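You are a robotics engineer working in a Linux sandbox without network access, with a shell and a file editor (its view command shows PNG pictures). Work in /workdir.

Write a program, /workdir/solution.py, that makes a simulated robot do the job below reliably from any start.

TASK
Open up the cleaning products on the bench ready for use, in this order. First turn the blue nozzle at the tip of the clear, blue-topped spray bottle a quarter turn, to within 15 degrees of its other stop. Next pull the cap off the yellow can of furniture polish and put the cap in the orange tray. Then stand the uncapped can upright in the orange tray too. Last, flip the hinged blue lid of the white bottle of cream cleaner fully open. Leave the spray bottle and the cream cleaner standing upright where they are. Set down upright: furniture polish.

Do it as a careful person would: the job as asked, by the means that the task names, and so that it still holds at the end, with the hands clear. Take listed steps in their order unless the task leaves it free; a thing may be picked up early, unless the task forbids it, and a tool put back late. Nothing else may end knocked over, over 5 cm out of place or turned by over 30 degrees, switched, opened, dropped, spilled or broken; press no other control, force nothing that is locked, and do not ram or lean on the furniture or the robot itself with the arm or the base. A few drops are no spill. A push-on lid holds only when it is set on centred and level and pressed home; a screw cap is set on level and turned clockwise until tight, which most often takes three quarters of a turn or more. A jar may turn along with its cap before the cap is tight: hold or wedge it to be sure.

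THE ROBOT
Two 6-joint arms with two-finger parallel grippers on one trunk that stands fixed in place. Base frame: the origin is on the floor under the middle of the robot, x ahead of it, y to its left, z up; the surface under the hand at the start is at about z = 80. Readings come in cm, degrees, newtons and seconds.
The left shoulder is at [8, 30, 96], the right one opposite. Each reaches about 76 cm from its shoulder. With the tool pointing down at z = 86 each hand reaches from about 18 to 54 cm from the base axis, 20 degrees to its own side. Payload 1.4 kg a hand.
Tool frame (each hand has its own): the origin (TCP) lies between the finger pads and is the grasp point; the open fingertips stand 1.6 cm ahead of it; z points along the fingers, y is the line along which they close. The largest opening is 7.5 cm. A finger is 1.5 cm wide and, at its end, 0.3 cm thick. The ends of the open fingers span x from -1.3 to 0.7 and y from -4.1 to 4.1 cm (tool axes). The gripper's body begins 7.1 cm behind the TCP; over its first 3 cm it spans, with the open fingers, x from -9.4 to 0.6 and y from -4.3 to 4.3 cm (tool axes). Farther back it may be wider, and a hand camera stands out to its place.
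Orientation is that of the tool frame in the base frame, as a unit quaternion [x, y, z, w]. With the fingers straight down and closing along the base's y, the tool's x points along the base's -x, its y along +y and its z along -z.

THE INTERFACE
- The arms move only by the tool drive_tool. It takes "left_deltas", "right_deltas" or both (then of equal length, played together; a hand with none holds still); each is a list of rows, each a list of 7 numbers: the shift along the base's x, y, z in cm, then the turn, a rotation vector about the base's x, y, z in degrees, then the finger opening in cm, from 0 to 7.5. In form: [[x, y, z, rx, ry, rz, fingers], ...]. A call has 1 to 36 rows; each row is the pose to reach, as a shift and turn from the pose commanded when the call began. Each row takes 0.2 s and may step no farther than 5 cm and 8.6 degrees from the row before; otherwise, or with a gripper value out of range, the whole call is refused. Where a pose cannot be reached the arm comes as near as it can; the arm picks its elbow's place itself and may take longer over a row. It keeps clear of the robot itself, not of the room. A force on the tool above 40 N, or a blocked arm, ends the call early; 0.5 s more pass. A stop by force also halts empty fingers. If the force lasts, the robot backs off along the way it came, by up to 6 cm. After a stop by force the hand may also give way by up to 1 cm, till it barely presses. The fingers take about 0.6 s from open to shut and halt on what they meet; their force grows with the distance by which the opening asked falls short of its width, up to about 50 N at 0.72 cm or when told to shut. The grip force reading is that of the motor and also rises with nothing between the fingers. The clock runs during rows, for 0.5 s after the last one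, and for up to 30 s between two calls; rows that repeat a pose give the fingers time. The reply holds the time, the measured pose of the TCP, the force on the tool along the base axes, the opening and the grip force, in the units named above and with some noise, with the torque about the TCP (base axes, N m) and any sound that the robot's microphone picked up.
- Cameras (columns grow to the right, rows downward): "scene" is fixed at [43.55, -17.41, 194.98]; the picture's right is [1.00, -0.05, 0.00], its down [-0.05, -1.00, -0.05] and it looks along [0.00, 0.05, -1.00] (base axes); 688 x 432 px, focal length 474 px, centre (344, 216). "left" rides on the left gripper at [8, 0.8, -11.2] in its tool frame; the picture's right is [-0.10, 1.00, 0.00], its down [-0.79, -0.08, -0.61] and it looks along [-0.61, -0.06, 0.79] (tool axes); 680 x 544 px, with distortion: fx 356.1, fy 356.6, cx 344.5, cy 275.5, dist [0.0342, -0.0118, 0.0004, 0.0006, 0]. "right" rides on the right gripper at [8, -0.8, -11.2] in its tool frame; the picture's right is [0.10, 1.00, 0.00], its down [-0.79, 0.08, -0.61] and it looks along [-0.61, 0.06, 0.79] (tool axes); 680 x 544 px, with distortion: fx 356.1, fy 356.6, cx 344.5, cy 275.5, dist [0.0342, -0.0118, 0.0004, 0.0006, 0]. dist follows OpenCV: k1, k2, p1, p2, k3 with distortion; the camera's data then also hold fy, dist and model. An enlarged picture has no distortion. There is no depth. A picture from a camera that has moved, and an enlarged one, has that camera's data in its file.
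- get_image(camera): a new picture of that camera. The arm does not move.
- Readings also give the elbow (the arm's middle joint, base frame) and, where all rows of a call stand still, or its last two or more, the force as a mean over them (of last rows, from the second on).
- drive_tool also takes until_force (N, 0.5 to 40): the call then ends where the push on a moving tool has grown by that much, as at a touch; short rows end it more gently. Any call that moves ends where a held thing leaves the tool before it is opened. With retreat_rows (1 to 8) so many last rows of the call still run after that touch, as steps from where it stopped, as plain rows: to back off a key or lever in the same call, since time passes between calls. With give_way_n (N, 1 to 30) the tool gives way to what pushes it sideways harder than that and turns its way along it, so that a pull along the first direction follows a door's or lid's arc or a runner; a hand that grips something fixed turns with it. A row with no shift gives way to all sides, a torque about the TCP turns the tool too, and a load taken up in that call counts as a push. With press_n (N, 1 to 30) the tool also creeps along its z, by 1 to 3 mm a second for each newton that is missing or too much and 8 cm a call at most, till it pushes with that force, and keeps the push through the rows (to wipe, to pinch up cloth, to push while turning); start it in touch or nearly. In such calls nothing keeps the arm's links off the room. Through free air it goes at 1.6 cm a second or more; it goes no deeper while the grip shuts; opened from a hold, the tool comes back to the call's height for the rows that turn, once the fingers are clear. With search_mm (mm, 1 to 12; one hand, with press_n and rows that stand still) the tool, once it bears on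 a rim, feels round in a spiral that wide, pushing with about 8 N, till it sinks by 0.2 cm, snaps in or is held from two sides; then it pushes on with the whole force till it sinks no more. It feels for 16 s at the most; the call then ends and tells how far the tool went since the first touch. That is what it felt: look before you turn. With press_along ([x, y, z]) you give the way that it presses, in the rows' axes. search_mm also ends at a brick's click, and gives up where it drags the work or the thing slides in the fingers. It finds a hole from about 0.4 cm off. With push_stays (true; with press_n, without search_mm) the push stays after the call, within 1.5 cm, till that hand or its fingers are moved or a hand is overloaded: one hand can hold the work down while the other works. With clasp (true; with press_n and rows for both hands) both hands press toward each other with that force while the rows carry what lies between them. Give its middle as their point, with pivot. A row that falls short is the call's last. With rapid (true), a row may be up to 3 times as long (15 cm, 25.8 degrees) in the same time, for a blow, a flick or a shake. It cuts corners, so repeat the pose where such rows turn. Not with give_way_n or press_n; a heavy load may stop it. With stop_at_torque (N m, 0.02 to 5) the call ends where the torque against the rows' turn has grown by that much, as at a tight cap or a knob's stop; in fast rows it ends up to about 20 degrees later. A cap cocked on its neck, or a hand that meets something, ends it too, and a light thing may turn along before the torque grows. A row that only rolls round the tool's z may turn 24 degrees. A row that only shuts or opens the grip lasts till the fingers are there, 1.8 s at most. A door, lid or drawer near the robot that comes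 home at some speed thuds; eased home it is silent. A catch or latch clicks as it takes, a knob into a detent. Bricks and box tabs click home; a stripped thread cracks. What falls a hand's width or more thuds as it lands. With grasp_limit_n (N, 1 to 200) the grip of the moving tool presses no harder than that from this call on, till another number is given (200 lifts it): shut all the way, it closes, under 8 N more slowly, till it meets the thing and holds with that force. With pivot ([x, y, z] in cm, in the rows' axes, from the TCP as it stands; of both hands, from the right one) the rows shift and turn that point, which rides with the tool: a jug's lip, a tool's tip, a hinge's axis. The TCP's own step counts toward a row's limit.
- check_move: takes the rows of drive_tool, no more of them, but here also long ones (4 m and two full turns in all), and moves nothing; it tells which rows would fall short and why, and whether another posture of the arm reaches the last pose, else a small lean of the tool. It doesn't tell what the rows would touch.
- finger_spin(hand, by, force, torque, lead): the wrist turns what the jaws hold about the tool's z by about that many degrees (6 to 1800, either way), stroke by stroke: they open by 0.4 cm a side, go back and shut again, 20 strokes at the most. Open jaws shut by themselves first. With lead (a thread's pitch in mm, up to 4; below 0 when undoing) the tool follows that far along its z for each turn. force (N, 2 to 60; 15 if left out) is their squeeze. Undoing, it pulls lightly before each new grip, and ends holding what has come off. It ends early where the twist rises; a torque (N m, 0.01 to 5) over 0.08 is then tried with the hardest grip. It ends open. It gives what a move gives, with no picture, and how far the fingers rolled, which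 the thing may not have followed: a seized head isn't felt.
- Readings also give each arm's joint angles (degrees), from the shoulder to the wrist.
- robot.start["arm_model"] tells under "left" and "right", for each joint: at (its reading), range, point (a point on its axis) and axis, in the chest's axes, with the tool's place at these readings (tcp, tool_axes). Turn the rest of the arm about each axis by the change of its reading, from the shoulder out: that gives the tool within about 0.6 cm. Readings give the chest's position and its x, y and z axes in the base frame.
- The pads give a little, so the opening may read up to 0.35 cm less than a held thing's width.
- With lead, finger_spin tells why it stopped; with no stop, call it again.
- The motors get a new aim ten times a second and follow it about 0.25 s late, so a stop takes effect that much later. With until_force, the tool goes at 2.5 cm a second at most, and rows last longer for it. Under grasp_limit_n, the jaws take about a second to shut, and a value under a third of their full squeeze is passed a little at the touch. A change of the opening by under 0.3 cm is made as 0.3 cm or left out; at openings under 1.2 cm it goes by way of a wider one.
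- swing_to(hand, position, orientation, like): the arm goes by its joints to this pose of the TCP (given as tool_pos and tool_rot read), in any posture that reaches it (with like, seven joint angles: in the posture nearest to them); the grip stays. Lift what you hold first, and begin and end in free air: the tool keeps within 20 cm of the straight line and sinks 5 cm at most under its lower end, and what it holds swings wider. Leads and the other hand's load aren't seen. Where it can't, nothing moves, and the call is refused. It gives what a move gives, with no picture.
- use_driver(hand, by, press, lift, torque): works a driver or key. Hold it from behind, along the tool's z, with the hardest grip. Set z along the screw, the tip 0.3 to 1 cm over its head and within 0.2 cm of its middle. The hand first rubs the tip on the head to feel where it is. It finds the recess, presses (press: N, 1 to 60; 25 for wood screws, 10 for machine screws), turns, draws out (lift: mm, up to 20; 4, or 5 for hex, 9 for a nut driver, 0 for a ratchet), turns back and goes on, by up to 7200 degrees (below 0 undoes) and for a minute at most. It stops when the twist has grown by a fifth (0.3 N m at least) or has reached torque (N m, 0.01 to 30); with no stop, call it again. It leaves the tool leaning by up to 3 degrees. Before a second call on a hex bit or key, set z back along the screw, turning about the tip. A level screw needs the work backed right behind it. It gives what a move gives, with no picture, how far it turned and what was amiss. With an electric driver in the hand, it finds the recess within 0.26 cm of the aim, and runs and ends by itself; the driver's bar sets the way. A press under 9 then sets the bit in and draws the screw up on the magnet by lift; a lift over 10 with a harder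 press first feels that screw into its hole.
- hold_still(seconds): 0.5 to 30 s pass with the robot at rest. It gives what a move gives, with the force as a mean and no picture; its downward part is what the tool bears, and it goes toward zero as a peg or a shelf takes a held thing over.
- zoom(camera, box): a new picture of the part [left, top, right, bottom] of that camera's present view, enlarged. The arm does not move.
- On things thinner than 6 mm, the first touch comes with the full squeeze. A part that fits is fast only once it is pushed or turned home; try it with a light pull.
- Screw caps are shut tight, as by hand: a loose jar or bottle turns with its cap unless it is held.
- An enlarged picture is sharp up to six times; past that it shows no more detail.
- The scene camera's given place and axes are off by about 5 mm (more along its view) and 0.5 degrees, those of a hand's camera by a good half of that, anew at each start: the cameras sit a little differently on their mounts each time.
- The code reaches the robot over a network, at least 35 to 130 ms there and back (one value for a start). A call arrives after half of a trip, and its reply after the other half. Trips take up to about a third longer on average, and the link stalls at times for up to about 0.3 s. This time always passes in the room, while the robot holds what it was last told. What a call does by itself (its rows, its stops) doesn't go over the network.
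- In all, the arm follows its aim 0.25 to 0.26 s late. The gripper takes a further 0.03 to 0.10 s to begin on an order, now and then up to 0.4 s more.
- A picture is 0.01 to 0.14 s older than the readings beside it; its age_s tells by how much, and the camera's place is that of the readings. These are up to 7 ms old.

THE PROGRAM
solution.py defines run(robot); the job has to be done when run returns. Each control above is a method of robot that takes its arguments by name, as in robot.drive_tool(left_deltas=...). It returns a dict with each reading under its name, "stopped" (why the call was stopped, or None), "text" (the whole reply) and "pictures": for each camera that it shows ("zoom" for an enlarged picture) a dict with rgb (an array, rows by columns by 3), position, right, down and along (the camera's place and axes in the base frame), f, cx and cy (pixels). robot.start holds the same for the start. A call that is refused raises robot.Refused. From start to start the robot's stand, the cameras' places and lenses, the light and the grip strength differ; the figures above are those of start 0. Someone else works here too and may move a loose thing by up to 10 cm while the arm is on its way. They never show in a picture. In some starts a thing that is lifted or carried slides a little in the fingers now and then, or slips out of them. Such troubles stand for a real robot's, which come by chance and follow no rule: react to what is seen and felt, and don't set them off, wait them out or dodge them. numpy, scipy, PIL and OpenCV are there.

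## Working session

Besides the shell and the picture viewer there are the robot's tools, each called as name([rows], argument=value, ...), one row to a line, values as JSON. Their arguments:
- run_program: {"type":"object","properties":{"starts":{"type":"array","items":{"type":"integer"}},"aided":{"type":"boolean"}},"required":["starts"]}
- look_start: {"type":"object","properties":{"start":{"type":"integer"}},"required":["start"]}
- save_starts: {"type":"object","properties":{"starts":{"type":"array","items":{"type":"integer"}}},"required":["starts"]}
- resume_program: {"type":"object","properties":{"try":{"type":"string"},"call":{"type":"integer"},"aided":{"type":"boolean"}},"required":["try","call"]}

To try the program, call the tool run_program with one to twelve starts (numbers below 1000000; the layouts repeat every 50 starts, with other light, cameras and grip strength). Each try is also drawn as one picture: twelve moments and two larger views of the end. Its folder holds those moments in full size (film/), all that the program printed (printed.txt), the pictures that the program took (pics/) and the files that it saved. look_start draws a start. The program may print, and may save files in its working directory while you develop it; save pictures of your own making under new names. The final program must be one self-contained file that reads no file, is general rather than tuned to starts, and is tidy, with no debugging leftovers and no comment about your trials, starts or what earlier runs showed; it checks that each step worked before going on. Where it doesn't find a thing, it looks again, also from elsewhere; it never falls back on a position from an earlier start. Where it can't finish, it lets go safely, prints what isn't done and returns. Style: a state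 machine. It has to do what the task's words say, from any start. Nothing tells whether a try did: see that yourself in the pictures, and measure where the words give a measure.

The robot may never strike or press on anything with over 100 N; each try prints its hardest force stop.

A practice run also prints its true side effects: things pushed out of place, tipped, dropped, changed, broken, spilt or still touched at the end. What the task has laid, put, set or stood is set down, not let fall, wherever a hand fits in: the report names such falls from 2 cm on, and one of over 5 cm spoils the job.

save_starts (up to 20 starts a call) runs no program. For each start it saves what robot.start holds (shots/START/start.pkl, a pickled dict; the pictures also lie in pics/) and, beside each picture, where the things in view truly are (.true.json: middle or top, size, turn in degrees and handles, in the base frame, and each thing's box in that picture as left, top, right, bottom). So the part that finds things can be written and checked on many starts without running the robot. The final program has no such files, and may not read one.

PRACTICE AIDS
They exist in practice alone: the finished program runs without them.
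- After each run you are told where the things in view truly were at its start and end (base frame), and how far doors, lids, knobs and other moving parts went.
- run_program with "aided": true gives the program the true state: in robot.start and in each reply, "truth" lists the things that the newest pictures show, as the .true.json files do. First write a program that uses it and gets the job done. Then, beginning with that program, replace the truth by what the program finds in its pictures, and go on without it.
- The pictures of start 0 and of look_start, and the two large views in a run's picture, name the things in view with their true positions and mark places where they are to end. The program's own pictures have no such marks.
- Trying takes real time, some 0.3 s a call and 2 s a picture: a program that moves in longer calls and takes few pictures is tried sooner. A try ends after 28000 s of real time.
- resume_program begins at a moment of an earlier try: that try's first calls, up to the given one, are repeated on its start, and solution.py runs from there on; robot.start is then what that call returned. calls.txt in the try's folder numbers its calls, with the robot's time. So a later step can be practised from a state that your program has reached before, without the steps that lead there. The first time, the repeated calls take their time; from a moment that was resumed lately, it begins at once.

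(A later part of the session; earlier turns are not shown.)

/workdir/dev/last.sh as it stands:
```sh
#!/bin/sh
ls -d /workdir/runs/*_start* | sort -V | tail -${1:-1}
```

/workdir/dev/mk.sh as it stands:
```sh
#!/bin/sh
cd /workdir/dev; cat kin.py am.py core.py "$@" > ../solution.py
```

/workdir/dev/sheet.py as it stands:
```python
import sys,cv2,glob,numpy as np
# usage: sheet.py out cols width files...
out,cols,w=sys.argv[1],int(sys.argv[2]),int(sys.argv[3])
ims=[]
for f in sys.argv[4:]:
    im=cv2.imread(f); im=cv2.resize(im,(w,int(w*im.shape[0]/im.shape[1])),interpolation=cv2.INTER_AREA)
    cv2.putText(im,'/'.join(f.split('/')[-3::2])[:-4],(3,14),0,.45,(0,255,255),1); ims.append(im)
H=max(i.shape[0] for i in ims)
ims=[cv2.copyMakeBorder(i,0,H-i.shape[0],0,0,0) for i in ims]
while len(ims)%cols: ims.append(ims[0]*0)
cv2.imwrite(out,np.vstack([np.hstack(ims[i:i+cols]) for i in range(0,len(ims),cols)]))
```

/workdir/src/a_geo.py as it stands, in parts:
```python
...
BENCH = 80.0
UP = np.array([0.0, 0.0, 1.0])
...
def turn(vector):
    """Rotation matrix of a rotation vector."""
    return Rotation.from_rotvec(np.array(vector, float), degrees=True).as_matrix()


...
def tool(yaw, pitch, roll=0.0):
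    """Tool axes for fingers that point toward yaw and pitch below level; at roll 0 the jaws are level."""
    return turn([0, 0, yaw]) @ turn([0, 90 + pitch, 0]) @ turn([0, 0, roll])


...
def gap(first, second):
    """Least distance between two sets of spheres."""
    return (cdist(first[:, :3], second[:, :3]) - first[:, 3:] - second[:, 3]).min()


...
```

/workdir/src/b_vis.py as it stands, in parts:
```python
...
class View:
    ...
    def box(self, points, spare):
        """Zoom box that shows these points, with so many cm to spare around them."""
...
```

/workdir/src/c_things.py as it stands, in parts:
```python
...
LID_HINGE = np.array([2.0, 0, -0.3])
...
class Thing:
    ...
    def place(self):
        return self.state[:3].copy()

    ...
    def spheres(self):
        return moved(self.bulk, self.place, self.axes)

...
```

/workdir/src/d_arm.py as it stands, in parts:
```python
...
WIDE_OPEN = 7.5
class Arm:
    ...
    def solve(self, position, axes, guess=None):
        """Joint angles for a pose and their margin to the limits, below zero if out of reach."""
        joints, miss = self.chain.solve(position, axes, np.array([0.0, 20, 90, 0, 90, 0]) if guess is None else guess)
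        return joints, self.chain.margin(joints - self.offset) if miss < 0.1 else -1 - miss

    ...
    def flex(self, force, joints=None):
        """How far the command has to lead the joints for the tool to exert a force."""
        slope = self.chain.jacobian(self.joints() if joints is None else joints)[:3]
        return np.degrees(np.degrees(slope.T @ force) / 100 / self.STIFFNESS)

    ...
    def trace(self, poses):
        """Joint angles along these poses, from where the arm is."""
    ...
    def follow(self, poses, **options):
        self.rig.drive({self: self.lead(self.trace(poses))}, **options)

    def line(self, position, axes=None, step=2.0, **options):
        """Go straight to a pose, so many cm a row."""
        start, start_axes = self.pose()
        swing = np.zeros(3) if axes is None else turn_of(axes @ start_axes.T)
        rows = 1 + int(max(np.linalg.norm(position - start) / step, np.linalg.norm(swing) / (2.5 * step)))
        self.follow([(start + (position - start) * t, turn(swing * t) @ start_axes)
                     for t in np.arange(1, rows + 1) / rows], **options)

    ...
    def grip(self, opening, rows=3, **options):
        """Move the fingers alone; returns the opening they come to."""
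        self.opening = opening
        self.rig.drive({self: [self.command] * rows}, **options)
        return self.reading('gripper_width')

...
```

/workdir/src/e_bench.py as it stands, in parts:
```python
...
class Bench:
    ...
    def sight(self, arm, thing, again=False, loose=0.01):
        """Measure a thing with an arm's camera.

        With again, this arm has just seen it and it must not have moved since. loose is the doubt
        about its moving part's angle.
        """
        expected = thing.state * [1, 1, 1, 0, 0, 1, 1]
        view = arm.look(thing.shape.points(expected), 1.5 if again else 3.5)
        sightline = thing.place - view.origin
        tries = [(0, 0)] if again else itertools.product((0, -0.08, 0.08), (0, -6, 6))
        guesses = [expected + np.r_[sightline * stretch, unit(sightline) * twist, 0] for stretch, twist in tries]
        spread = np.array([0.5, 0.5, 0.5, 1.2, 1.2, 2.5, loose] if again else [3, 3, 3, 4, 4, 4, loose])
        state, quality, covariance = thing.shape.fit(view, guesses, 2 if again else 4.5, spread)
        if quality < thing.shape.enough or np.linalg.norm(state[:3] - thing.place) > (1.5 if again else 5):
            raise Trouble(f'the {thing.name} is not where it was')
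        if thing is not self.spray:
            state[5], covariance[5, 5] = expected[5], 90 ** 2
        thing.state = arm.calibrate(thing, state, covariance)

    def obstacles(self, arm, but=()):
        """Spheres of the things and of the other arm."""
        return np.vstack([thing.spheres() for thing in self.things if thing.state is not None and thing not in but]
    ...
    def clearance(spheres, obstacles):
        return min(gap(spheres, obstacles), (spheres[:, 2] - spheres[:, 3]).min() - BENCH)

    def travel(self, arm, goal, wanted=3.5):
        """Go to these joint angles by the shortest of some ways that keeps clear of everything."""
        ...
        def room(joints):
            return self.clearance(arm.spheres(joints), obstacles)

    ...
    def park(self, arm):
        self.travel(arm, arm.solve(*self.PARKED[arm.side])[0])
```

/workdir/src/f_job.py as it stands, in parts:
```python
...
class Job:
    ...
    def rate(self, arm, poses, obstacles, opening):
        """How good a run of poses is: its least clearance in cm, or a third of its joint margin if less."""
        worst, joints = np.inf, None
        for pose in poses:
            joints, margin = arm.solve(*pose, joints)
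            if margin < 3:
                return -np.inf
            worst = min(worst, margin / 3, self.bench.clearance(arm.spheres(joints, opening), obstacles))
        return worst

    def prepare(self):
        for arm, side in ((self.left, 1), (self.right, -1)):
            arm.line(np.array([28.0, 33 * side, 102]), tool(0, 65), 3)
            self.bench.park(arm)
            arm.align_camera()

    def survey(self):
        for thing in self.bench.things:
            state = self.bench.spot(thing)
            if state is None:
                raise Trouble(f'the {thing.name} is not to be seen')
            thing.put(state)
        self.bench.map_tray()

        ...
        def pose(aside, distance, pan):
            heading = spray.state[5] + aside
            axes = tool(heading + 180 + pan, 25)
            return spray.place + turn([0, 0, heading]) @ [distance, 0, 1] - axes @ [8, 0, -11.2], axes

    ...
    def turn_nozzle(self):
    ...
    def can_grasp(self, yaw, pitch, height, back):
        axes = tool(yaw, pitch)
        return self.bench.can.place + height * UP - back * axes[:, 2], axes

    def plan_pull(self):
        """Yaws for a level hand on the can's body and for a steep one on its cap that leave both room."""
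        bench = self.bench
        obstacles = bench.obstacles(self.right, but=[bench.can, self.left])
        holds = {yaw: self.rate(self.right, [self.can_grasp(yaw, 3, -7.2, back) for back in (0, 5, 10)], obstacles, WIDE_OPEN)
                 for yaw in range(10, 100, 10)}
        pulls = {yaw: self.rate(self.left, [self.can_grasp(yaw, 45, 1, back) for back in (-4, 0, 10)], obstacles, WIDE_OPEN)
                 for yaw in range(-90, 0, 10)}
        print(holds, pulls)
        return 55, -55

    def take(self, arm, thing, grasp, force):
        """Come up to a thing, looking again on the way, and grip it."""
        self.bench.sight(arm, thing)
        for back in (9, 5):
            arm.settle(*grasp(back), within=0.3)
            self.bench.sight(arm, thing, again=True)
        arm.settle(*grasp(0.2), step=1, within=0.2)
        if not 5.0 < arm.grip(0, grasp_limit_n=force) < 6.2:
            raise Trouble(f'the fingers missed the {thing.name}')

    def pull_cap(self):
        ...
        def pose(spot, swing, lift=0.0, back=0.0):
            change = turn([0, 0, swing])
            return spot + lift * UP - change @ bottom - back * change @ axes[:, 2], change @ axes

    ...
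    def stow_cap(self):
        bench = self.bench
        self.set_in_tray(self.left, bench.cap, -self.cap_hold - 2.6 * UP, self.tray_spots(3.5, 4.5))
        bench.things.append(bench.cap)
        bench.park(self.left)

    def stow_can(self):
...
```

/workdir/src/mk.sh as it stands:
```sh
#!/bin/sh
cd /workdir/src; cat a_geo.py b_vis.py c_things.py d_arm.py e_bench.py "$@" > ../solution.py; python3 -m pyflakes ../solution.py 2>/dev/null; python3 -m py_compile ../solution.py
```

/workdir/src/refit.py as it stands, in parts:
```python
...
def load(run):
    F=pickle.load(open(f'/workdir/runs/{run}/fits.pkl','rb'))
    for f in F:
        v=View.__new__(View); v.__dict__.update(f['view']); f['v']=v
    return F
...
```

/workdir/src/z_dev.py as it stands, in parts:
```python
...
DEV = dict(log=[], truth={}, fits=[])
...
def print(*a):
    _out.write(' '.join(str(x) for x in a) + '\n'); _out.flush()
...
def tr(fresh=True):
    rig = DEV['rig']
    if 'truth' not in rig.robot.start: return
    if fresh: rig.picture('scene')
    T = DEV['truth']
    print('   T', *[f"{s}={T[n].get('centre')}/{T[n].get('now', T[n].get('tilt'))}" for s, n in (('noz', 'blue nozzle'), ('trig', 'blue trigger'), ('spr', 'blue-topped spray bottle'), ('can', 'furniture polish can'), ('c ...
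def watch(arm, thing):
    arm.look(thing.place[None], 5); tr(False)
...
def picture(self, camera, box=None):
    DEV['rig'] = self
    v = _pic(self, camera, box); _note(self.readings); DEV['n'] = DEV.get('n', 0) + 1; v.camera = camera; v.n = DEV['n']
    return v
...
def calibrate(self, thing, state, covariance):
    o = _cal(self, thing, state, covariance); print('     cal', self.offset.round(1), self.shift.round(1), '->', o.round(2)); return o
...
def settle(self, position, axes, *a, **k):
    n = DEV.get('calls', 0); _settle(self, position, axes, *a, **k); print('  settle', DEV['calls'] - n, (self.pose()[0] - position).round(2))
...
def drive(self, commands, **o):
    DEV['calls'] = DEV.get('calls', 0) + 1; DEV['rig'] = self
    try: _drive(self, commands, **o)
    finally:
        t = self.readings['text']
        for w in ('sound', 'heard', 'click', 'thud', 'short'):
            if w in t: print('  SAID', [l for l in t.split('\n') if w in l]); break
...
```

View /workdir/pics/s.png

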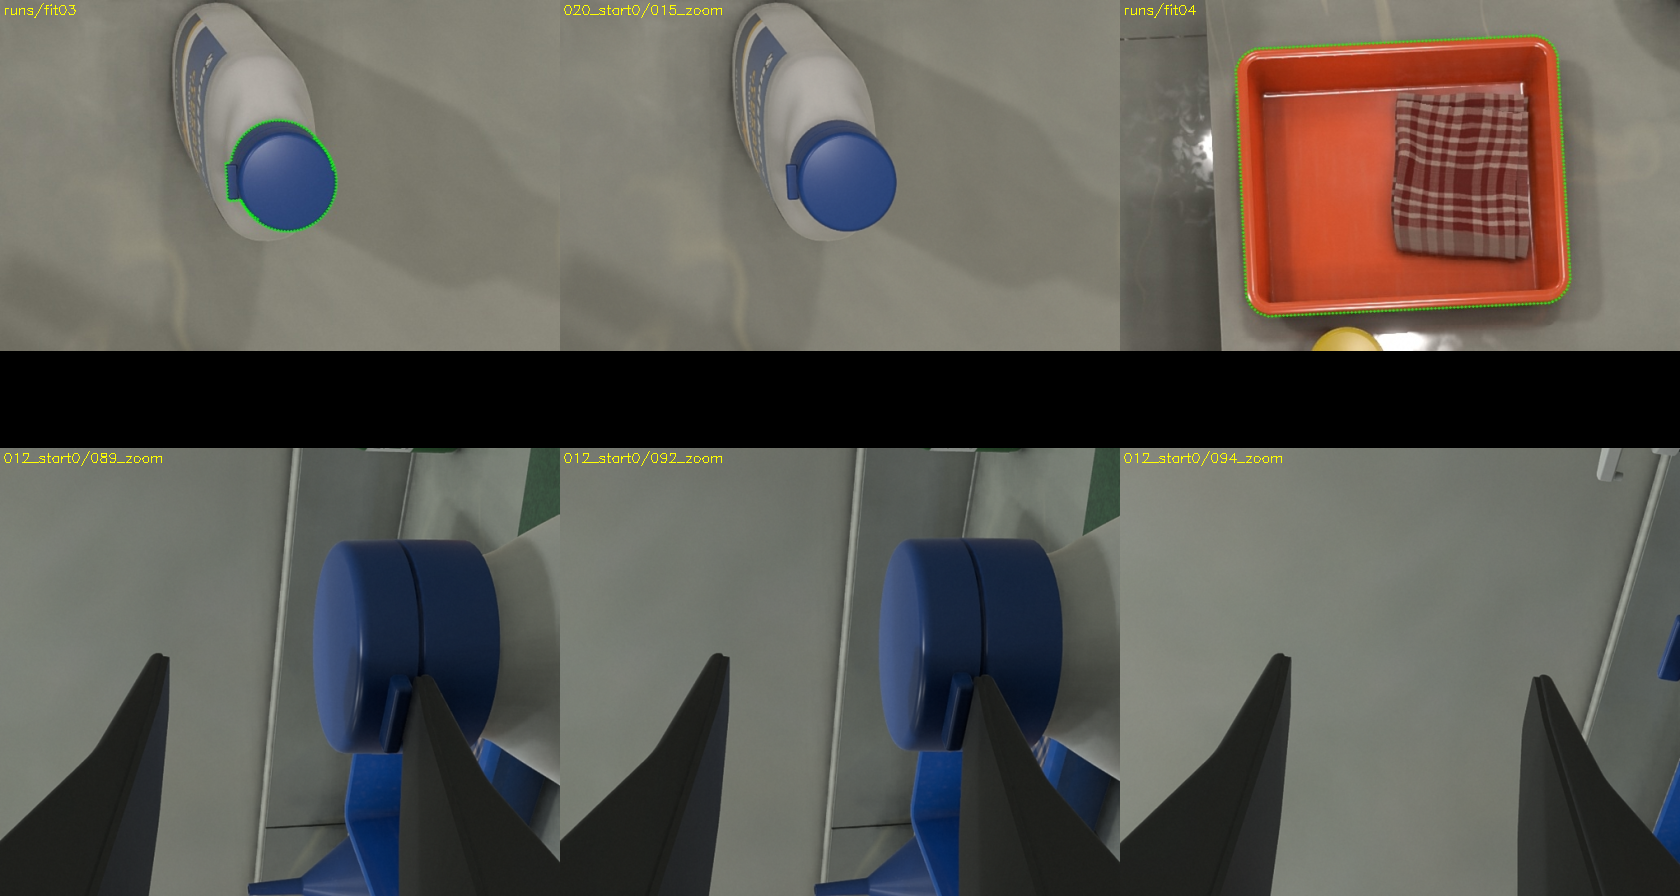

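```bash
cd /workdir/src; cat > x4.py <<'E'
def lid_pose(cream, x, z, pitch=0.0, opening=4.0):
    axes = tool(cream.state[5], pitch, -90)
    return cream.place + turn([0, 0, cream.state[5]]) @ [x, 0, z] - axes @ [0, opening / 2, 1.6], axes

def run(robot):
    j = Job(robot); DEV['rig'] = j.rig; b = j.bench; arm = j.right; cream = b.cream
    j.prepare(); j.survey(); DEV['show'] = 'flip cream'
    arm.grip(4.0, rows=1)
    b.travel(arm, arm.solve(*lid_pose(cream, -13, -0.9))[0])
    b.sight(arm, cream)
    for x in (-8, -4):
        arm.settle(*lid_pose(cream, x, -0.9), within=0.3); b.sight(arm, cream, again=True)
    arm.settle(*lid_pose(cream, -2.7, -0.95), step=1)
    arm.line(*lid_pose(cream, -1.65, -0.95), step=0.4); watch(arm, cream)
    print('err', (arm.pose()[0] - lid_pose(cream, -1.65, -0.95)[0]).round(2))
    arm.line(*lid_pose(cream, -1.65, -0.3), step=0.3); watch(arm, cream)
    print('err', (arm.pose()[0] - lid_pose(cream, -1.65, -0.3)[0]).round(2))
    hooked = arm.trace([lid_pose(cream, -1.65, -0.2)])[0] - arm.offset; give = arm.flex(UP); z0 = arm.pose()[0]
    print('lead/N', (arm.nominal.pose(hooked + give)[0] - arm.nominal.pose(hooked)[0]).round(2))
    j.rig.drive({arm: [hooked + give * f for f in (1, 2, 3, 3.5)]}); print((arm.pose()[0] - z0).round(2)); watch(arm, cream)
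    j.rig.drive({arm: [hooked + give * f for f in (8, 8, 8)]}, rapid=True); print((arm.pose()[0] - z0).round(2)); watch(arm, cream); tr()
    arm.rub = np.zeros(6)
    p, a = arm.pose(); arm.line(p - 5 * a[:, 2]); arm.grip(0.0, rows=1)
    arm.settle(*lid_pose(cream, -5, 2.5, 30, 0), within=0.3); watch(arm, cream)
    j.rig.picture('scene', j.rig.picture('scene').box(cream.place[None], 6))
    def arc(angle, radius=3.0, lift=0.8):
        p = LID_HINGE + turn([0, angle, 0]) @ [-radius, 0, -lift]
        return lid_pose(cream, p[0], p[2], 30, 0)
    arm.line(*arc(60), step=1)
    for a0 in (60, 90, 120, 140, 150, 160):
        a1 = a0 + (30 if a0 < 120 else 20 if a0 < 140 else 10)
        arm.follow([arc(a) for a in np.linspace(a0, a1, 5)[1:]]); print(a1, (arm.pose()[0] - arc(a1)[0]).round(2)); watch(arm, cream)
    arm.line(*arc(110), step=0.5)
    arm.line(*lid_pose(cream, -5, 2.5, 30, 0)); watch(arm, cream)
    arm.line(*lid_pose(cream, -3, 5, 20, 0)); watch(arm, cream)
    b.park(arm)
    j.rig.picture('scene', j.rig.picture('scene').box(cream.place[None], 6)); tr()
E
./mk.sh f_job.py x4.py z_dev.py
```

```text
(no output)
```

run_program(starts=[0], aided=true)

```text
start 0: the program ran to its end; ended at 58 s after 63 calls; force stops 0; side effects: none; picture: runs/021_start0/film.png
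truly, at the start (base frame, cm): blue nozzle middle [60.0, -9.6, 106.4], turned to 0.0 degrees (shut 0.0, open 90.0); furniture polish can middle [47.0, 1.0, 89.7], turned -90.0 degrees; tray top [53.0, 20.0, 80.4], turned 0.0 degrees; cream cleaner flip lid middle [57.0, -39.0, 101.0], turned to -0.0 degrees (shut 0.0, open 150.0); plastic tray middle [53.0, 20.0, 82.6], turned 0.0 degrees; cream cleaner middle [57.0, -39.0, 90.3], turned -90.0 degrees; checked cloth middle [58.4, 21.0, 80.7], its own corners [[64.6, 27.7, 80.9], [64.2, 28.0, 81.0], [64.4, 26.2, 81.3], [63.9, 26.1, 81.3]], 26% lying open; blue-topped spray bottle middle [60.0, -15.0, 90.7], turned -90.0 degrees; spray head middle [60.0, -14.8, 94.1], turned -90.0 degrees; lid middle [47.0, 1.0, 99.0], turned -90.0 degrees; blue trigger middle [60.0, -9.5, 102.8], turned to -0.0 degrees (shut 0.0, open 30.0); top drawer middle [64.0, 37.0, 68.6], slid to 0.0 (shut 0.0, open 47.5); second drawer middle [64.0, 37.0, 56.4], slid to 0.0 (shut 0.0, open 47.5); sponge middle [84.0, -31.0, 81.6]
truly, at the end (base frame, cm): blue nozzle middle [60.0, -9.6, 106.4], turned to 0.0 degrees (shut 0.0, open 90.0); furniture polish can middle [47.0, 1.0, 89.7], turned -90.0 degrees; tray top [53.0, 20.0, 80.4], turned 0.0 degrees; cream cleaner flip lid middle [60.8, -39.0, 101.4], turned to 150.0 degrees (shut 0.0, open 150.0); cream cleaner middle [56.8, -39.0, 90.3], turned -90.0 degrees; spray head middle [60.0, -14.8, 94.1], turned -90.0 degrees; blue trigger middle [60.0, -9.5, 102.8], turned to -0.0 degrees (shut 0.0, open 30.0); blue-topped spray bottle middle [60.0, -15.0, 90.7], turned -90.0 degrees
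truly, parts that move: blue nozzle turns from 0 (shut) to 90 (open) degrees: 0 at the start, 0 to 0 on the way, 0 at the end; cream cleaner flip lid turns from 0 (shut) to 150 (open) degrees: -0 at the start, -0 to 150 on the way, 150 at the end; blue trigger turns from 0 (shut) to 30 (open) degrees: -0 at the start, -0 to -0 on the way, -0 at the end; top drawer slides from 0 (shut) to 475 (open) mm: 0 at the start, 0 to 0 on the way, 0 at the end; second drawer slides from 0 (shut) to 475 (open) mm: 0 at the start, 0 to 0 on the way, 0 at the end; kitchen cleaner trigger turns from 0 (shut) to 20 (open) degrees: -0 at the start, -0 to -0 on the way, -0 at the end
```

```bash
cd /workdir; R=$(dev/last.sh); grep -v "^     cal\|settle [123] " $R/out.txt | cut -c1-150 | tail -32; python3 dev/sheet.py pics/s.png 5 380 $(ls $R/pics/*zoom.png | tail -15)
```

```text
  fit2 CAPPED_CAN scene q 0.60 [46.65  1.23 99.   -0.01  0.04 -0.    0.  ] d [ 0.06 -0.21 -0.   -0.01  0.04 -0.    0.  ]
  fit3 FLIP_TOP scene q 0.95 [ 56.72 -39.18 100.99  -0.     0.    -0.    -0.  ] d [-0.02  0.12 -0.01 -0.    0.   -0.   -0.  ]
  fit4 TRAY scene q 0.95 [52.6  20.13 85.68  0.07 -0.03 -0.17  0.  ] d [ 0.02 -0.05  0.38  0.07 -0.03 -0.17  0.  ]
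  fit5 FLIP_TOP right q 1.00 [ 58.2  -38.72  99.28   2.5    1.93   0.14   0.  ] d [ 1.48  0.46 -1.72  2.5   1.93  0.14  0.  ]
  fit6 FLIP_TOP right q 0.99 [ 56.73 -39.37 101.22   0.28  -0.01  -0.62   0.  ] d [-0.11 -0.19  0.24  0.28 -0.01  0.03  0.  ]
  fit7 FLIP_TOP right q 0.99 [ 56.79 -39.28 101.09   0.19  -0.06  -4.19   0.  ] d [-0.01 -0.05  0.04  0.19 -0.06 -3.27  0.  ]
   T flip=[57.2, -39.0, 101.1]/-0.0 cream=[57.1, -39.0, 90.3]/1
err [-0.24 -0.12  0.08]
   T flip=[57.3, -39.0, 101.1]/-0.0 cream=[57.2, -39.0, 90.3]/1
err [-0.05 -0.02 -0.44]
lead/N [ 0.08 -0.01  1.11]
[0.02 0.07 0.57]
   T flip=[57.4, -38.9, 101.1]/0.4 cream=[57.2, -39.0, 90.3]/1
[-0.38  0.26  8.23]
   T flip=[58.7, -39.0, 102.8]/85.9 cream=[56.7, -39.0, 90.3]/1
   T flip=[58.7, -39.0, 102.8]/85.9 cream=[56.7, -39.0, 90.3]/1
   T flip=[59.1, -39.0, 102.7]/85.9 cream=[56.8, -39.0, 90.3]/0
90 [ 0.01 -0.    0.21]
   T flip=[59.1, -39.0, 102.7]/85.9 cream=[56.8, -39.0, 90.3]/0
120 [ 0.04  0.03 -0.08]
   T flip=[59.9, -39.0, 102.4]/112.4 cream=[56.8, -39.0, 90.3]/0
140 [0.01 0.1  0.12]
   T flip=[60.4, -39.0, 102.0]/129.4 cream=[56.8, -39.0, 90.3]/0
150 [-0.01 -0.05 -0.01]
   T flip=[60.6, -39.0, 101.6]/141.1 cream=[56.8, -39.0, 90.3]/0
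160 [ 0.07 -0.01  0.09]
   T flip=[60.8, -39.0, 101.4]/150.0 cream=[56.8, -39.0, 90.3]/0
170 [-0.11 -0.02  0.5 ]
   T flip=[60.9, -39.0, 101.3]/150.0 cream=[56.9, -39.0, 90.3]/0
   T flip=[60.8, -39.0, 101.4]/150.0 cream=[56.8, -39.0, 90.3]/0
   T flip=[60.8, -39.0, 101.4]/150.0 cream=[56.8, -39.0, 90.3]/0
   T flip=[60.8, -39.0, 101.4]/150.0 cream=[56.8, -39.0, 90.3]/0
```

View /workdir/pics/s.png

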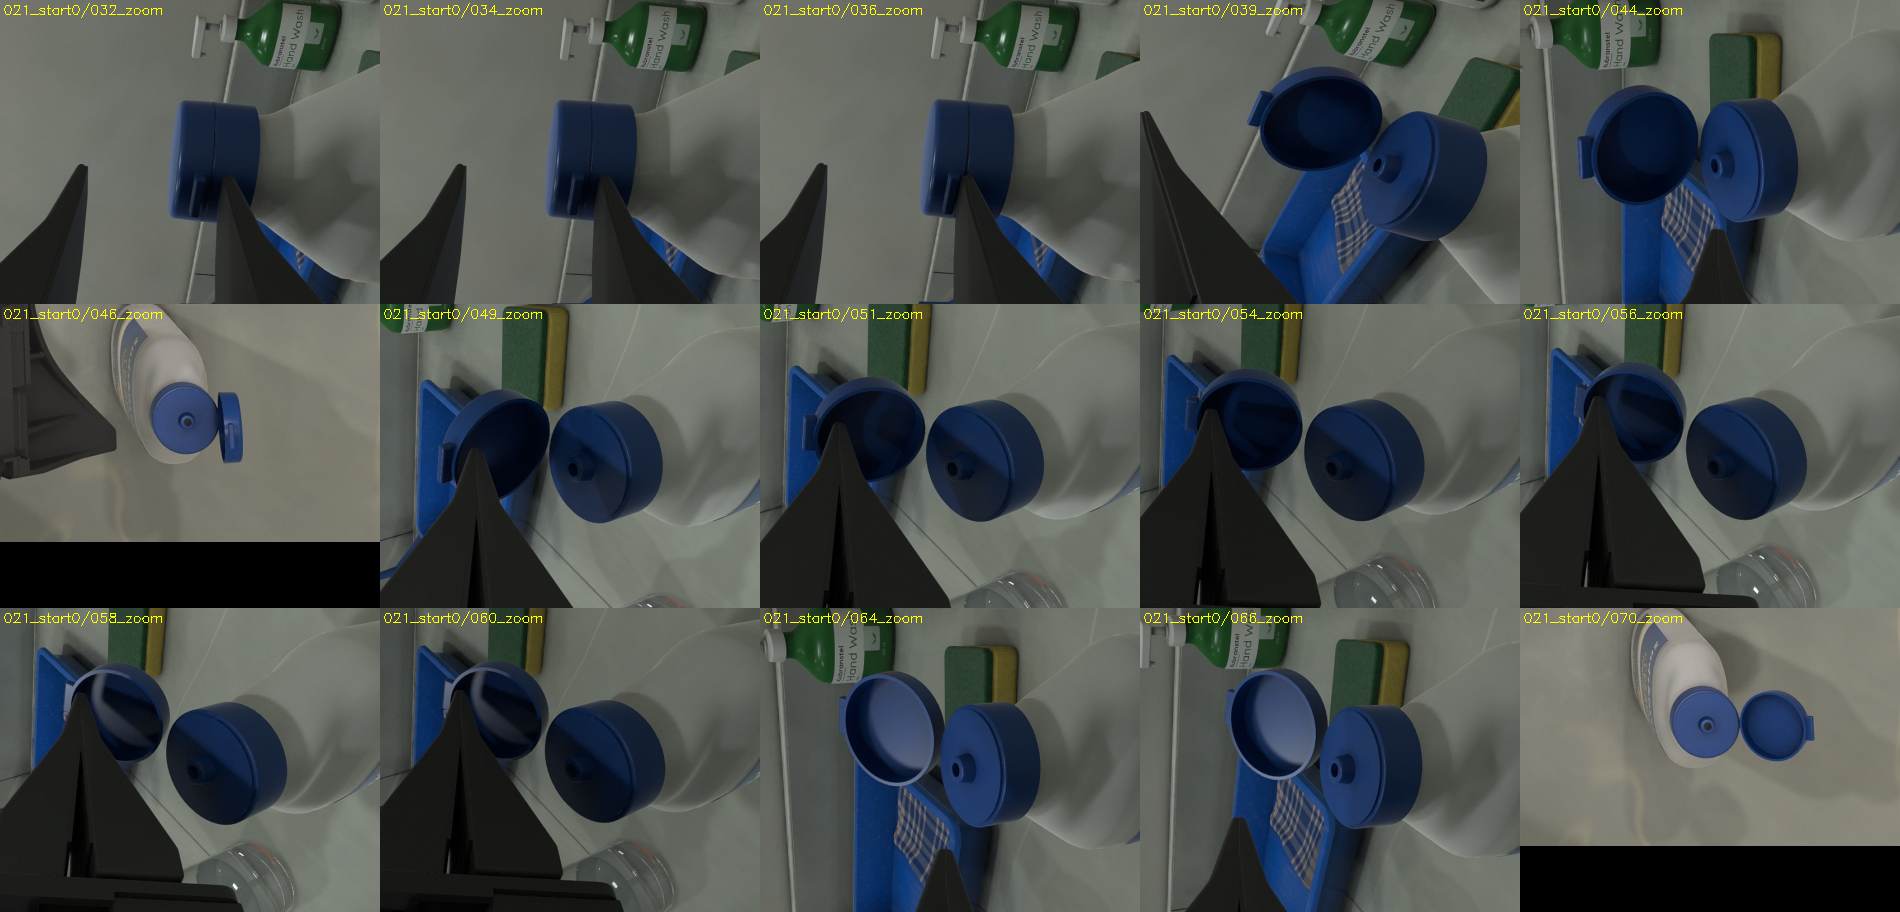

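```bash
cd /workdir/src; python3 - <<'E'
import re
s=open('f_job.py').read()
a=s.index("    def plan_pull(self):"); b=s.index("    def take(self")
s=s[:a]+'''    def plan_pull(self):
        """Yaws for a level hand on the can's body and for a steep one on its cap that leave both room."""
        bench, options = self.bench, {}
        obstacles = bench.obstacles(self.right, but=[bench.can, self.left])
        for arm, yaws, pitch, height in ((self.right, range(-15, 106, 10), 3, -7.8), (self.left, range(-115, 6, 10), 45, 1)):
            options[arm] = []
            for yaw in yaws:
                poses = [self.can_grasp(yaw, pitch, height, back) for back in (0, 5, 10)]
                rate = self.rate(arm, poses, obstacles, WIDE_OPEN)
                if rate > 0.8:
                    options[arm].append((yaw, rate, np.vstack([arm.spheres(arm.solve(*pose)[0], 6.5) for pose in poses[:2]])))
        merits = [(min(a[1], b[1], 4) / 2 + min(gap(a[2], b[2]), 2.5) * 2 - abs(a[0] - 55) / 60 - abs(b[0] + 55) / 60, a[0], b[0], a[1], b[1], gap(a[2], b[2]))
                  for a, b in itertools.product(*options.values())]
        print('pull', np.round(max(merits), 1))
        return max(merits)[1:3]

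'''+s[b:]
s=s.replace("worst = min(worst, margin / 3, self.bench.clearance(arm.spheres(joints, opening), obstacles))",
"spheres = arm.spheres(joints, opening)\n            worst = min(worst, margin / 3, gap(spheres, obstacles), 4 * ((spheres[:, 2] - spheres[:, 3]).min() - BENCH))")
s+='''
    def lid_pose(self, x, z, pitch=0.0, opening=4.0):
        cream = self.bench.cream
        axes = tool(cream.state[5], pitch, -90)
        return cream.place + turn([0, 0, cream.state[5]]) @ [x, 0, z] - axes @ [0, opening / 2, 1.6], axes

    def flip_lid(self):
        b, arm, cream = self.bench, self.right, self.bench.cream
        arm.grip(4.0, rows=1)
        b.travel(arm, arm.solve(*self.lid_pose(-13, -0.9))[0])
        b.sight(arm, cream)
        for x in (-8, -4):
            arm.settle(*self.lid_pose(x, -0.9), within=0.3); b.sight(arm, cream, again=True)
        arm.settle(*self.lid_pose(-2.7, -0.95), step=1)
        arm.line(*self.lid_pose(-1.7, -0.95), step=0.4); watch(arm, cream)
        hooked = arm.trace([self.lid_pose(-1.7, -0.2)])[0] - arm.offset; give = arm.flex(UP); z0 = arm.pose()[0]
        self.rig.drive({arm: [hooked + give * f for f in (0, 1, 2, 3, 3.5)]}); print((arm.pose()[0] - z0).round(2)); watch(arm, cream)
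        self.rig.drive({arm: [hooked + give * f for f in (8, 8, 8)]}, rapid=True); print((arm.pose()[0] - z0).round(2)); tr()
        arm.rub = np.zeros(6)
        p, a = arm.pose(); arm.line(p - 5 * a[:, 2]); arm.grip(0.0, rows=1)
        arm.settle(*self.lid_pose(-5, 2.5, 30, 0), within=0.3)
        def arc(angle, radius=2.6):
            p = LID_HINGE + turn([0, angle, 0]) @ [-radius, 0, -0.8]
            return self.lid_pose(p[0], p[2], 30, 0)
        arm.line(*arc(60), step=1)
        arm.follow([arc(a) for a in np.arange(65, 173, 5)]); watch(arm, cream)
        arm.line(*arc(110), step=0.5)
        arm.line(*self.lid_pose(-3, 4, 25, 0)); cream.state[6] = 150; b.sight(arm, cream, True, 20)
        b.park(arm); tr()
'''
open('f_job.py','w').write(s)
s=open('e_bench.py').read()
s=s.replace("        thing.state = arm.calibrate(thing, state, covariance)\n","        thing.state = arm.calibrate(thing, state, covariance)\n        if thing is not self.spray:\n            thing.state[5] = expected[5]\n")
open('e_bench.py','w').write(s)
E
cat > x3.py <<'E'
def run(robot):
    j = Job(robot); DEV['rig'] = j.rig
    j.prepare(); j.survey(); DEV['show'] = 'noz trig spr can'
    j.turn_nozzle(); DEV['show'] = 'can cap'
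    j.bench.park(j.right); j.bench.park(j.left); j.survey()
    j.pull_cap(); j.stow_cap(); j.stow_can(); tr(); DEV['show'] = 'flip cream'
    sc = j.rig.picture('scene'); j.rig.picture('scene', sc.box(j.bench.tray.place[None], 18))
    j.flip_lid()
E
./mk.sh f_job.py x3.py z_dev.py; python3 -c "
import pickle; s=pickle.load(open('/workdir/shots/0/start.pkl','rb')); print(s['arm_model']['right']['range'])"
```

```text
[[-148.0, 173.0], [-88.0, 118.0], [0.0, 0.0], [2.0, 175.0], [-88.0, 88.0], [2.0, 178.0], [-118.0, 118.0]]
```

run_program(starts=[1,2,3,4,9,27], aided=true)

```text
start 1: the program ran to its end; ended at 231 s after 186 calls; force stops 0; side effects: none; picture: runs/022_start1/film.png
truly, at the start (base frame, cm): blue nozzle middle [65.0, -9.6, 106.4], turned to 0.0 degrees (shut 0.0, open 90.0); furniture polish can middle [52.0, 1.0, 89.7], turned -90.0 degrees; tray top [58.0, 20.0, 80.4], turned 0.0 degrees; cream cleaner flip lid middle [62.0, -39.0, 101.0], turned to -0.0 degrees (shut 0.0, open 150.0); plastic tray middle [58.0, 20.0, 82.6], turned 0.0 degrees; cream cleaner middle [62.0, -39.0, 90.3], turned -90.0 degrees; checked cloth middle [63.4, 21.0, 80.7], its own corners [[69.6, 27.7, 80.9], [69.2, 28.0, 81.0], [69.4, 26.2, 81.3], [68.9, 26.1, 81.3]], 26% lying open; blue-topped spray bottle middle [65.0, -15.0, 90.7], turned -90.0 degrees; lid middle [52.0, 1.0, 99.0], turned -90.0 degrees; spray head middle [65.0, -14.8, 94.1], turned -90.0 degrees; blue trigger middle [65.0, -9.5, 102.8], turned to -0.0 degrees (shut 0.0, open 30.0); top drawer middle [69.0, 37.0, 68.6], slid to 0.0 (shut 0.0, open 47.5); second drawer middle [69.0, 37.0, 56.4], slid to 0.0 (shut 0.0, open 47.5)
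truly, at the end (base frame, cm): blue nozzle middle [62.6, -9.2, 106.4], turned to 88.0 degrees (shut 0.0, open 90.0); furniture polish can middle [51.3, 15.0, 90.1], turned -91.0 degrees; tray top [58.0, 20.0, 80.4], turned 0.0 degrees; cream cleaner flip lid middle [65.4, -39.0, 101.4], turned to 150.0 degrees (shut 0.0, open 150.0); cream cleaner middle [61.4, -39.0, 90.3], turned -90.0 degrees; lid middle [53.4, 23.6, 83.0], turned -90.0 degrees; spray head middle [64.2, -14.1, 94.1], turned -72.0 degrees
truly, parts that move: blue nozzle turns from 0 (shut) to 90 (open) degrees: 0 at the start, 0 to 88 on the way, 88 at the end; cream cleaner flip lid turns from 0 (shut) to 150 (open) degrees: -0 at the start, -0 to 150 on the way, 150 at the end; blue trigger turns from 0 (shut) to 30 (open) degrees: -0 at the start, -0 to -0 on the way, -0 at the end; top drawer slides from 0 (shut) to 475 (open) mm: 0 at the start, 0 to 0 on the way, 0 at the end; second drawer slides from 0 (shut) to 475 (open) mm: 0 at the start, 0 to 0 on the way, 0 at the end

start 2: the program ran to its end; ended at 130 s after 109 calls; force stops 0; side effects: polish is still touched; polish/cap is still touched; picture: runs/022_start2/film.png
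truly, at the start (base frame, cm): blue nozzle middle [55.0, -4.6, 106.4], turned to 0.0 degrees (shut 0.0, open 90.0); furniture polish can middle [42.0, 6.0, 89.7], turned -90.0 degrees; tray top [48.0, 25.0, 80.4], turned 0.0 degrees; cream cleaner flip lid middle [52.0, -34.0, 101.0], turned to -0.0 degrees (shut 0.0, open 150.0); plastic tray middle [48.0, 25.0, 82.6], turned 0.0 degrees; cream cleaner middle [52.0, -34.0, 90.3], turned -90.0 degrees; checked cloth middle [53.4, 26.0, 80.7], its own corners [[59.6, 32.7, 80.9], [59.2, 33.0, 81.0], [59.4, 31.2, 81.3], [58.9, 31.1, 81.3]], 26% lying open; blue-topped spray bottle middle [55.0, -10.0, 90.7], turned -90.0 degrees; lid middle [42.0, 6.0, 99.0], turned -90.0 degrees; spray head middle [55.0, -9.8, 94.1], turned -90.0 degrees; blue trigger middle [55.0, -4.5, 102.8], turned to -0.0 degrees (shut 0.0, open 30.0); sponge middle [79.0, -26.0, 81.6]; nail brush middle [80.0, -39.0, 81.7], turned -20.0 degrees; measuring jug middle [82.5, 20.0, 87.2], turned 110.0 degrees
truly, at the end (base frame, cm): blue nozzle middle [54.8, -4.4, 106.4], turned to 90.0 degrees (shut 0.0, open 90.0); furniture polish can middle [42.1, 6.0, 89.8], turned -90.0 degrees; tray top [48.0, 25.0, 80.4], turned 0.0 degrees; cream cleaner flip lid middle [52.0, -34.0, 101.0], turned to -0.0 degrees (shut 0.0, open 150.0); lid middle [42.3, 5.8, 106.0], turned -90.0 degrees; blue trigger middle [54.8, -4.3, 102.8], turned to -0.0 degrees (shut 0.0, open 30.0); spray head middle [54.9, -9.5, 94.1], turned -89.0 degrees; blue-topped spray bottle middle [54.9, -9.8, 90.7], turned -89.0 degrees; plastic tray middle [48.0, 25.0, 82.6], turned 0.0 degrees; checked cloth middle [53.4, 26.0, 80.7], its own corners [[59.6, 32.7, 80.9],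 [59.2, 33.0, 81.0], [59.4, 31.2, 81.3], [58.9, 31.1, 81.3]], 26% lying open; cream cleaner middle [52.0, -34.0, 90.3], turned -90.0 degrees; measuring jug middle [82.5, 20.0, 87.2], turned 110.0 degrees
truly, parts that move: blue nozzle turns from 0 (shut) to 90 (open) degrees: 0 at the start, 0 to 90 on the way, 90 at the end; cream cleaner flip lid turns from 0 (shut) to 150 (open) degrees: -0 at the start, -0 to -0 on the way, -0 at the end; blue trigger turns from 0 (shut) to 30 (open) degrees: -0 at the start, -0 to -0 on the way, -0 at the end

start 3: the program ran to its end; ended at 147 s after 116 calls; force stops 0; side effects: polish is still touched; picture: runs/022_start3/film.png
truly, at the start (base frame, cm): blue nozzle middle [65.0, -4.6, 106.4], turned to 0.0 degrees (shut 0.0, open 90.0); furniture polish can middle [52.0, 6.0, 89.7], turned -90.0 degrees; tray top [58.0, 25.0, 80.4], turned 0.0 degrees; cream cleaner flip lid middle [62.0, -34.0, 101.0], turned to -0.0 degrees (shut 0.0, open 150.0); plastic tray middle [58.0, 25.0, 82.6], turned 0.0 degrees; cream cleaner middle [62.0, -34.0, 90.3], turned -90.0 degrees; checked cloth middle [63.4, 26.0, 80.7], its own corners [[69.6, 32.7, 80.9], [69.2, 33.0, 81.0], [69.4, 31.2, 81.3], [68.9, 31.1, 81.3]], 26% lying open; lid middle [52.0, 6.0, 99.0], turned -90.0 degrees; blue-topped spray bottle middle [65.0, -10.0, 90.7], turned -90.0 degrees; spray head middle [65.0, -9.8, 94.1], turned -90.0 degrees; top drawer middle [69.0, 42.0, 68.6], slid to 0.0 (shut 0.0, open 47.5); blue trigger middle [65.0, -4.5, 102.8], turned to -0.0 degrees (shut 0.0, open 30.0)
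truly, at the end (base frame, cm): blue nozzle middle [64.3, -4.3, 106.4], turned to 87.1 degrees (shut 0.0, open 90.0); furniture polish can middle [52.1, 6.0, 89.8], turned -90.0 degrees; tray top [58.0, 25.0, 80.4], turned 0.0 degrees; cream cleaner flip lid middle [62.0, -34.0, 101.0], turned to -0.0 degrees (shut 0.0, open 150.0); blue trigger middle [64.3, -4.2, 102.8], turned to -0.0 degrees (shut 0.0, open 30.0); blue-topped spray bottle middle [64.8, -9.7, 90.7], turned -85.0 degrees; plastic tray middle [58.0, 25.0, 82.6], turned 0.0 degrees; spray head middle [64.7, -9.4, 94.1], turned -85.0 degrees; lid middle [53.1, 28.8, 83.0], turned -90.0 degrees; checked cloth middle [63.4, 26.0, 80.7], its own corners [[69.6, 32.7, 80.9], [69.2, 33.0, 81.0], [69.4, 31.2, 81.3], [68.9, 31.1, 81.3]], 26% lying open; cream cleaner middle [62.0, -34.0, 90.3], turned -90.0 degrees; measuring jug middle [92.5, 20.0, 87.2], turned 110.0 degrees
truly, parts that move: blue nozzle turns from 0 (shut) to 90 (open) degrees: 0 at the start, 0 to 87.1 on the way, 87.1 at the end; cream cleaner flip lid turns from 0 (shut) to 150 (open) degrees: -0 at the start, -0 to -0 on the way, -0 at the end; top drawer slides from 0 (shut) to 475 (open) mm: 0 at the start, 0 to 0 on the way, 0 at the end; blue trigger turns from 0 (shut) to 30 (open) degrees: -0 at the start, -0 to -0 on the way, -0 at the end; second drawer slides from 0 (shut) to 475 (open) mm: 0 at the start, 0 to 0 on the way, 0 at the end

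start 4: the program ran to its end; ended at 11 s after 9 calls; force stops 0; side effects: none; picture: runs/022_start4/film.png
truly, at the start (base frame, cm): blue nozzle middle [60.0, -4.6, 106.4], turned to 0.0 degrees (shut 0.0, open 90.0); furniture polish can middle [47.0, 6.0, 89.7], turned -90.0 degrees; tray top [53.0, 25.0, 80.4], turned 0.0 degrees; cream cleaner flip lid middle [57.0, -34.0, 101.0], turned to -0.0 degrees (shut 0.0, open 150.0); plastic tray middle [53.0, 25.0, 82.6], turned 0.0 degrees; cream cleaner middle [57.0, -34.0, 90.3], turned -90.0 degrees; checked cloth middle [58.4, 26.0, 80.7], its own corners [[64.6, 32.7, 80.9], [64.2, 33.0, 81.0], [64.4, 31.2, 81.3], [63.9, 31.1, 81.3]], 26% lying open; lid middle [47.0, 6.0, 99.0], turned -90.0 degrees; blue-topped spray bottle middle [60.0, -10.0, 90.7], turned -90.0 degrees; spray head middle [60.0, -9.8, 94.1], turned -90.0 degrees; blue trigger middle [60.0, -4.5, 102.8], turned to -0.0 degrees (shut 0.0, open 30.0); second drawer middle [64.0, 42.0, 56.4], slid to 0.0 (shut 0.0, open 47.5); sponge middle [84.0, -26.0, 81.6]
truly, at the end (base frame, cm): blue nozzle middle [60.0, -4.6, 106.4], turned to 0.0 degrees (shut 0.0, open 90.0); furniture polish can middle [47.0, 6.0, 89.7], turned -90.0 degrees; tray top [53.0, 25.0, 80.4], turned 0.0 degrees; cream cleaner flip lid middle [57.0, -34.0, 101.0], turned to -0.0 degrees (shut 0.0, open 150.0); cream cleaner middle [57.0, -34.0, 90.3], turned -90.0 degrees; plastic tray middle [53.0, 25.0, 82.6], turned 0.0 degrees; spray head middle [60.0, -9.8, 94.1], turned -90.0 degrees
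truly, parts that move: blue nozzle turns from 0 (shut) to 90 (open) degrees: 0 at the start, 0 to 0 on the way, 0 at the end; cream cleaner flip lid turns from 0 (shut) to 150 (open) degrees: -0 at the start, -0 to -0 on the way, -0 at the end; blue trigger turns from 0 (shut) to 30 (open) degrees: -0 at the start, -0 to -0 on the way, -0 at the end; second drawer slides from 0 (shut) to 475 (open) mm: 0 at the start, 0 to 0 on the way, 0 at the end

start 9: the program ran to its end; ended at 232 s after 183 calls; force stops 0; side effects: none; picture: runs/022_start9/film.png
truly, at the start (base frame, cm): blue nozzle middle [55.0, 0.4, 106.4], turned to 0.0 degrees (shut 0.0, open 90.0); furniture polish can middle [42.0, 11.0, 89.7], turned -90.0 degrees; tray top [48.0, 30.0, 80.4], turned 0.0 degrees; cream cleaner flip lid middle [52.0, -29.0, 101.0], turned to -0.0 degrees (shut 0.0, open 150.0); plastic tray middle [48.0, 30.0, 82.6], turned 0.0 degrees; checked cloth middle [53.4, 31.0, 80.7], its own corners [[59.6, 37.7, 80.9], [59.2, 38.0, 81.0], [59.4, 36.2, 81.3], [58.9, 36.1, 81.3]], 26% lying open; cream cleaner middle [52.0, -29.0, 90.3], turned -90.0 degrees; lid middle [42.0, 11.0, 99.0], turned -90.0 degrees; blue-topped spray bottle middle [55.0, -5.0, 90.7], turned -90.0 degrees; blue trigger middle [55.0, 0.5, 102.8], turned to -0.0 degrees (shut 0.0, open 30.0); spray head middle [55.0, -4.8, 94.1], turned -90.0 degrees; second drawer middle [59.0, 47.0, 56.4], slid to 0.0 (shut 0.0, open 47.5); measuring jug middle [82.5, 25.0, 87.2], turned 110.0 degrees
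truly, at the end (base frame, cm): blue nozzle middle [55.1, 0.7, 106.4], turned to 82.9 degrees (shut 0.0, open 90.0); furniture polish can middle [41.1, 25.9, 90.1], turned -90.0 degrees; tray top [48.0, 30.0, 80.4], turned 0.0 degrees; cream cleaner flip lid middle [55.7, -29.0, 101.4], turned to 150.0 degrees (shut 0.0, open 150.0); cream cleaner middle [51.8, -29.0, 90.3], turned -90.0 degrees; lid middle [43.5, 34.2, 83.0], turned -135.0 degrees; plastic tray middle [48.0, 30.0, 82.6], turned 0.0 degrees; checked cloth middle [53.4, 31.0, 80.7], its own corners [[59.6, 37.7, 80.9], [59.2, 38.0, 81.0], [59.4, 36.2, 81.3], [58.9, 36.1, 81.3]], 26% lying open; spray head middle [55.0, -4.5, 94.1], turned -91.0 degrees
truly, parts that move: blue nozzle turns from 0 (shut) to 90 (open) degrees: 0 at the start, 0 to 82.9 on the way, 82.9 at the end; cream cleaner flip lid turns from 0 (shut) to 150 (open) degrees: -0 at the start, -0 to 150 on the way, 150 at the end; blue trigger turns from 0 (shut) to 30 (open) degrees: -0 at the start, -0 to -0 on the way, -0 at the end; second drawer slides from 0 (shut) to 475 (open) mm: 0 at the start, 0 to 0 on the way, 0 at the end; third drawer slides from 0 (shut) to 475 (open) mm: 0 at the start, 0 to 0 on the way, 0 at the end; kitchen cleaner trigger turns from 0 (shut) to 20 (open) degrees: -0 at the start, -0 to -0 on the way, -0 at the end

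start 27: the program ran to its end; ended at 13 s after 12 calls; force stops 0; side effects: none; picture: runs/022_start27/film.png
truly, at the start (base frame, cm): blue nozzle middle [65.0, 0.4, 106.4], turned to 0.0 degrees (shut 0.0, open 90.0); furniture polish can middle [52.0, 11.0, 89.7], turned -90.0 degrees; tray top [58.0, 30.0, 80.4], turned 0.0 degrees; cream cleaner flip lid middle [62.0, -29.0, 101.0], turned to -0.0 degrees (shut 0.0, open 150.0); plastic tray middle [58.0, 30.0, 82.6], turned 0.0 degrees; cream cleaner middle [62.0, -29.0, 90.3], turned -90.0 degrees; lid middle [52.0, 11.0, 99.0], turned -90.0 degrees; checked cloth middle [63.4, 31.0, 80.7], its own corners [[69.6, 37.7, 80.9], [69.2, 38.0, 81.0], [69.4, 36.2, 81.3], [68.9, 36.1, 81.3]], 26% lying open; blue-topped spray bottle middle [65.0, -5.0, 90.7], turned -90.0 degrees; top drawer middle [69.0, 47.0, 68.6], slid to 0.0 (shut 0.0, open 47.5); spray head middle [65.0, -4.8, 94.1], turned -90.0 degrees; blue trigger middle [65.0, 0.5, 102.8], turned to -0.0 degrees (shut 0.0, open 30.0)
truly, at the end (base frame, cm): blue nozzle middle [65.0, 0.4, 106.4], turned to 0.0 degrees (shut 0.0, open 90.0); furniture polish can middle [52.0, 11.0, 89.7], turned -90.0 degrees; tray top [58.0, 30.0, 80.4], turned 0.0 degrees; cream cleaner flip lid middle [62.0, -29.0, 101.0], turned to -0.0 degrees (shut 0.0, open 150.0); cream cleaner middle [62.0, -29.0, 90.3], turned -90.0 degrees; plastic tray middle [58.0, 30.0, 82.6], turned 0.0 degrees; lid middle [52.0, 11.0, 99.0], turned -90.0 degrees
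truly, parts that move: blue nozzle turns from 0 (shut) to 90 (open) degrees: 0 at the start, 0 to 0 on the way, 0 at the end; cream cleaner flip lid turns from 0 (shut) to 150 (open) degrees: -0 at the start, -0 to -0 on the way, -0 at the end; top drawer slides from 0 (shut) to 475 (open) mm: 0 at the start, 0 to 0 on the way, 0 at the end; blue trigger turns from 0 (shut) to 30 (open) degrees: -0 at the start, -0 to -0 on the way, -0 at the end
```

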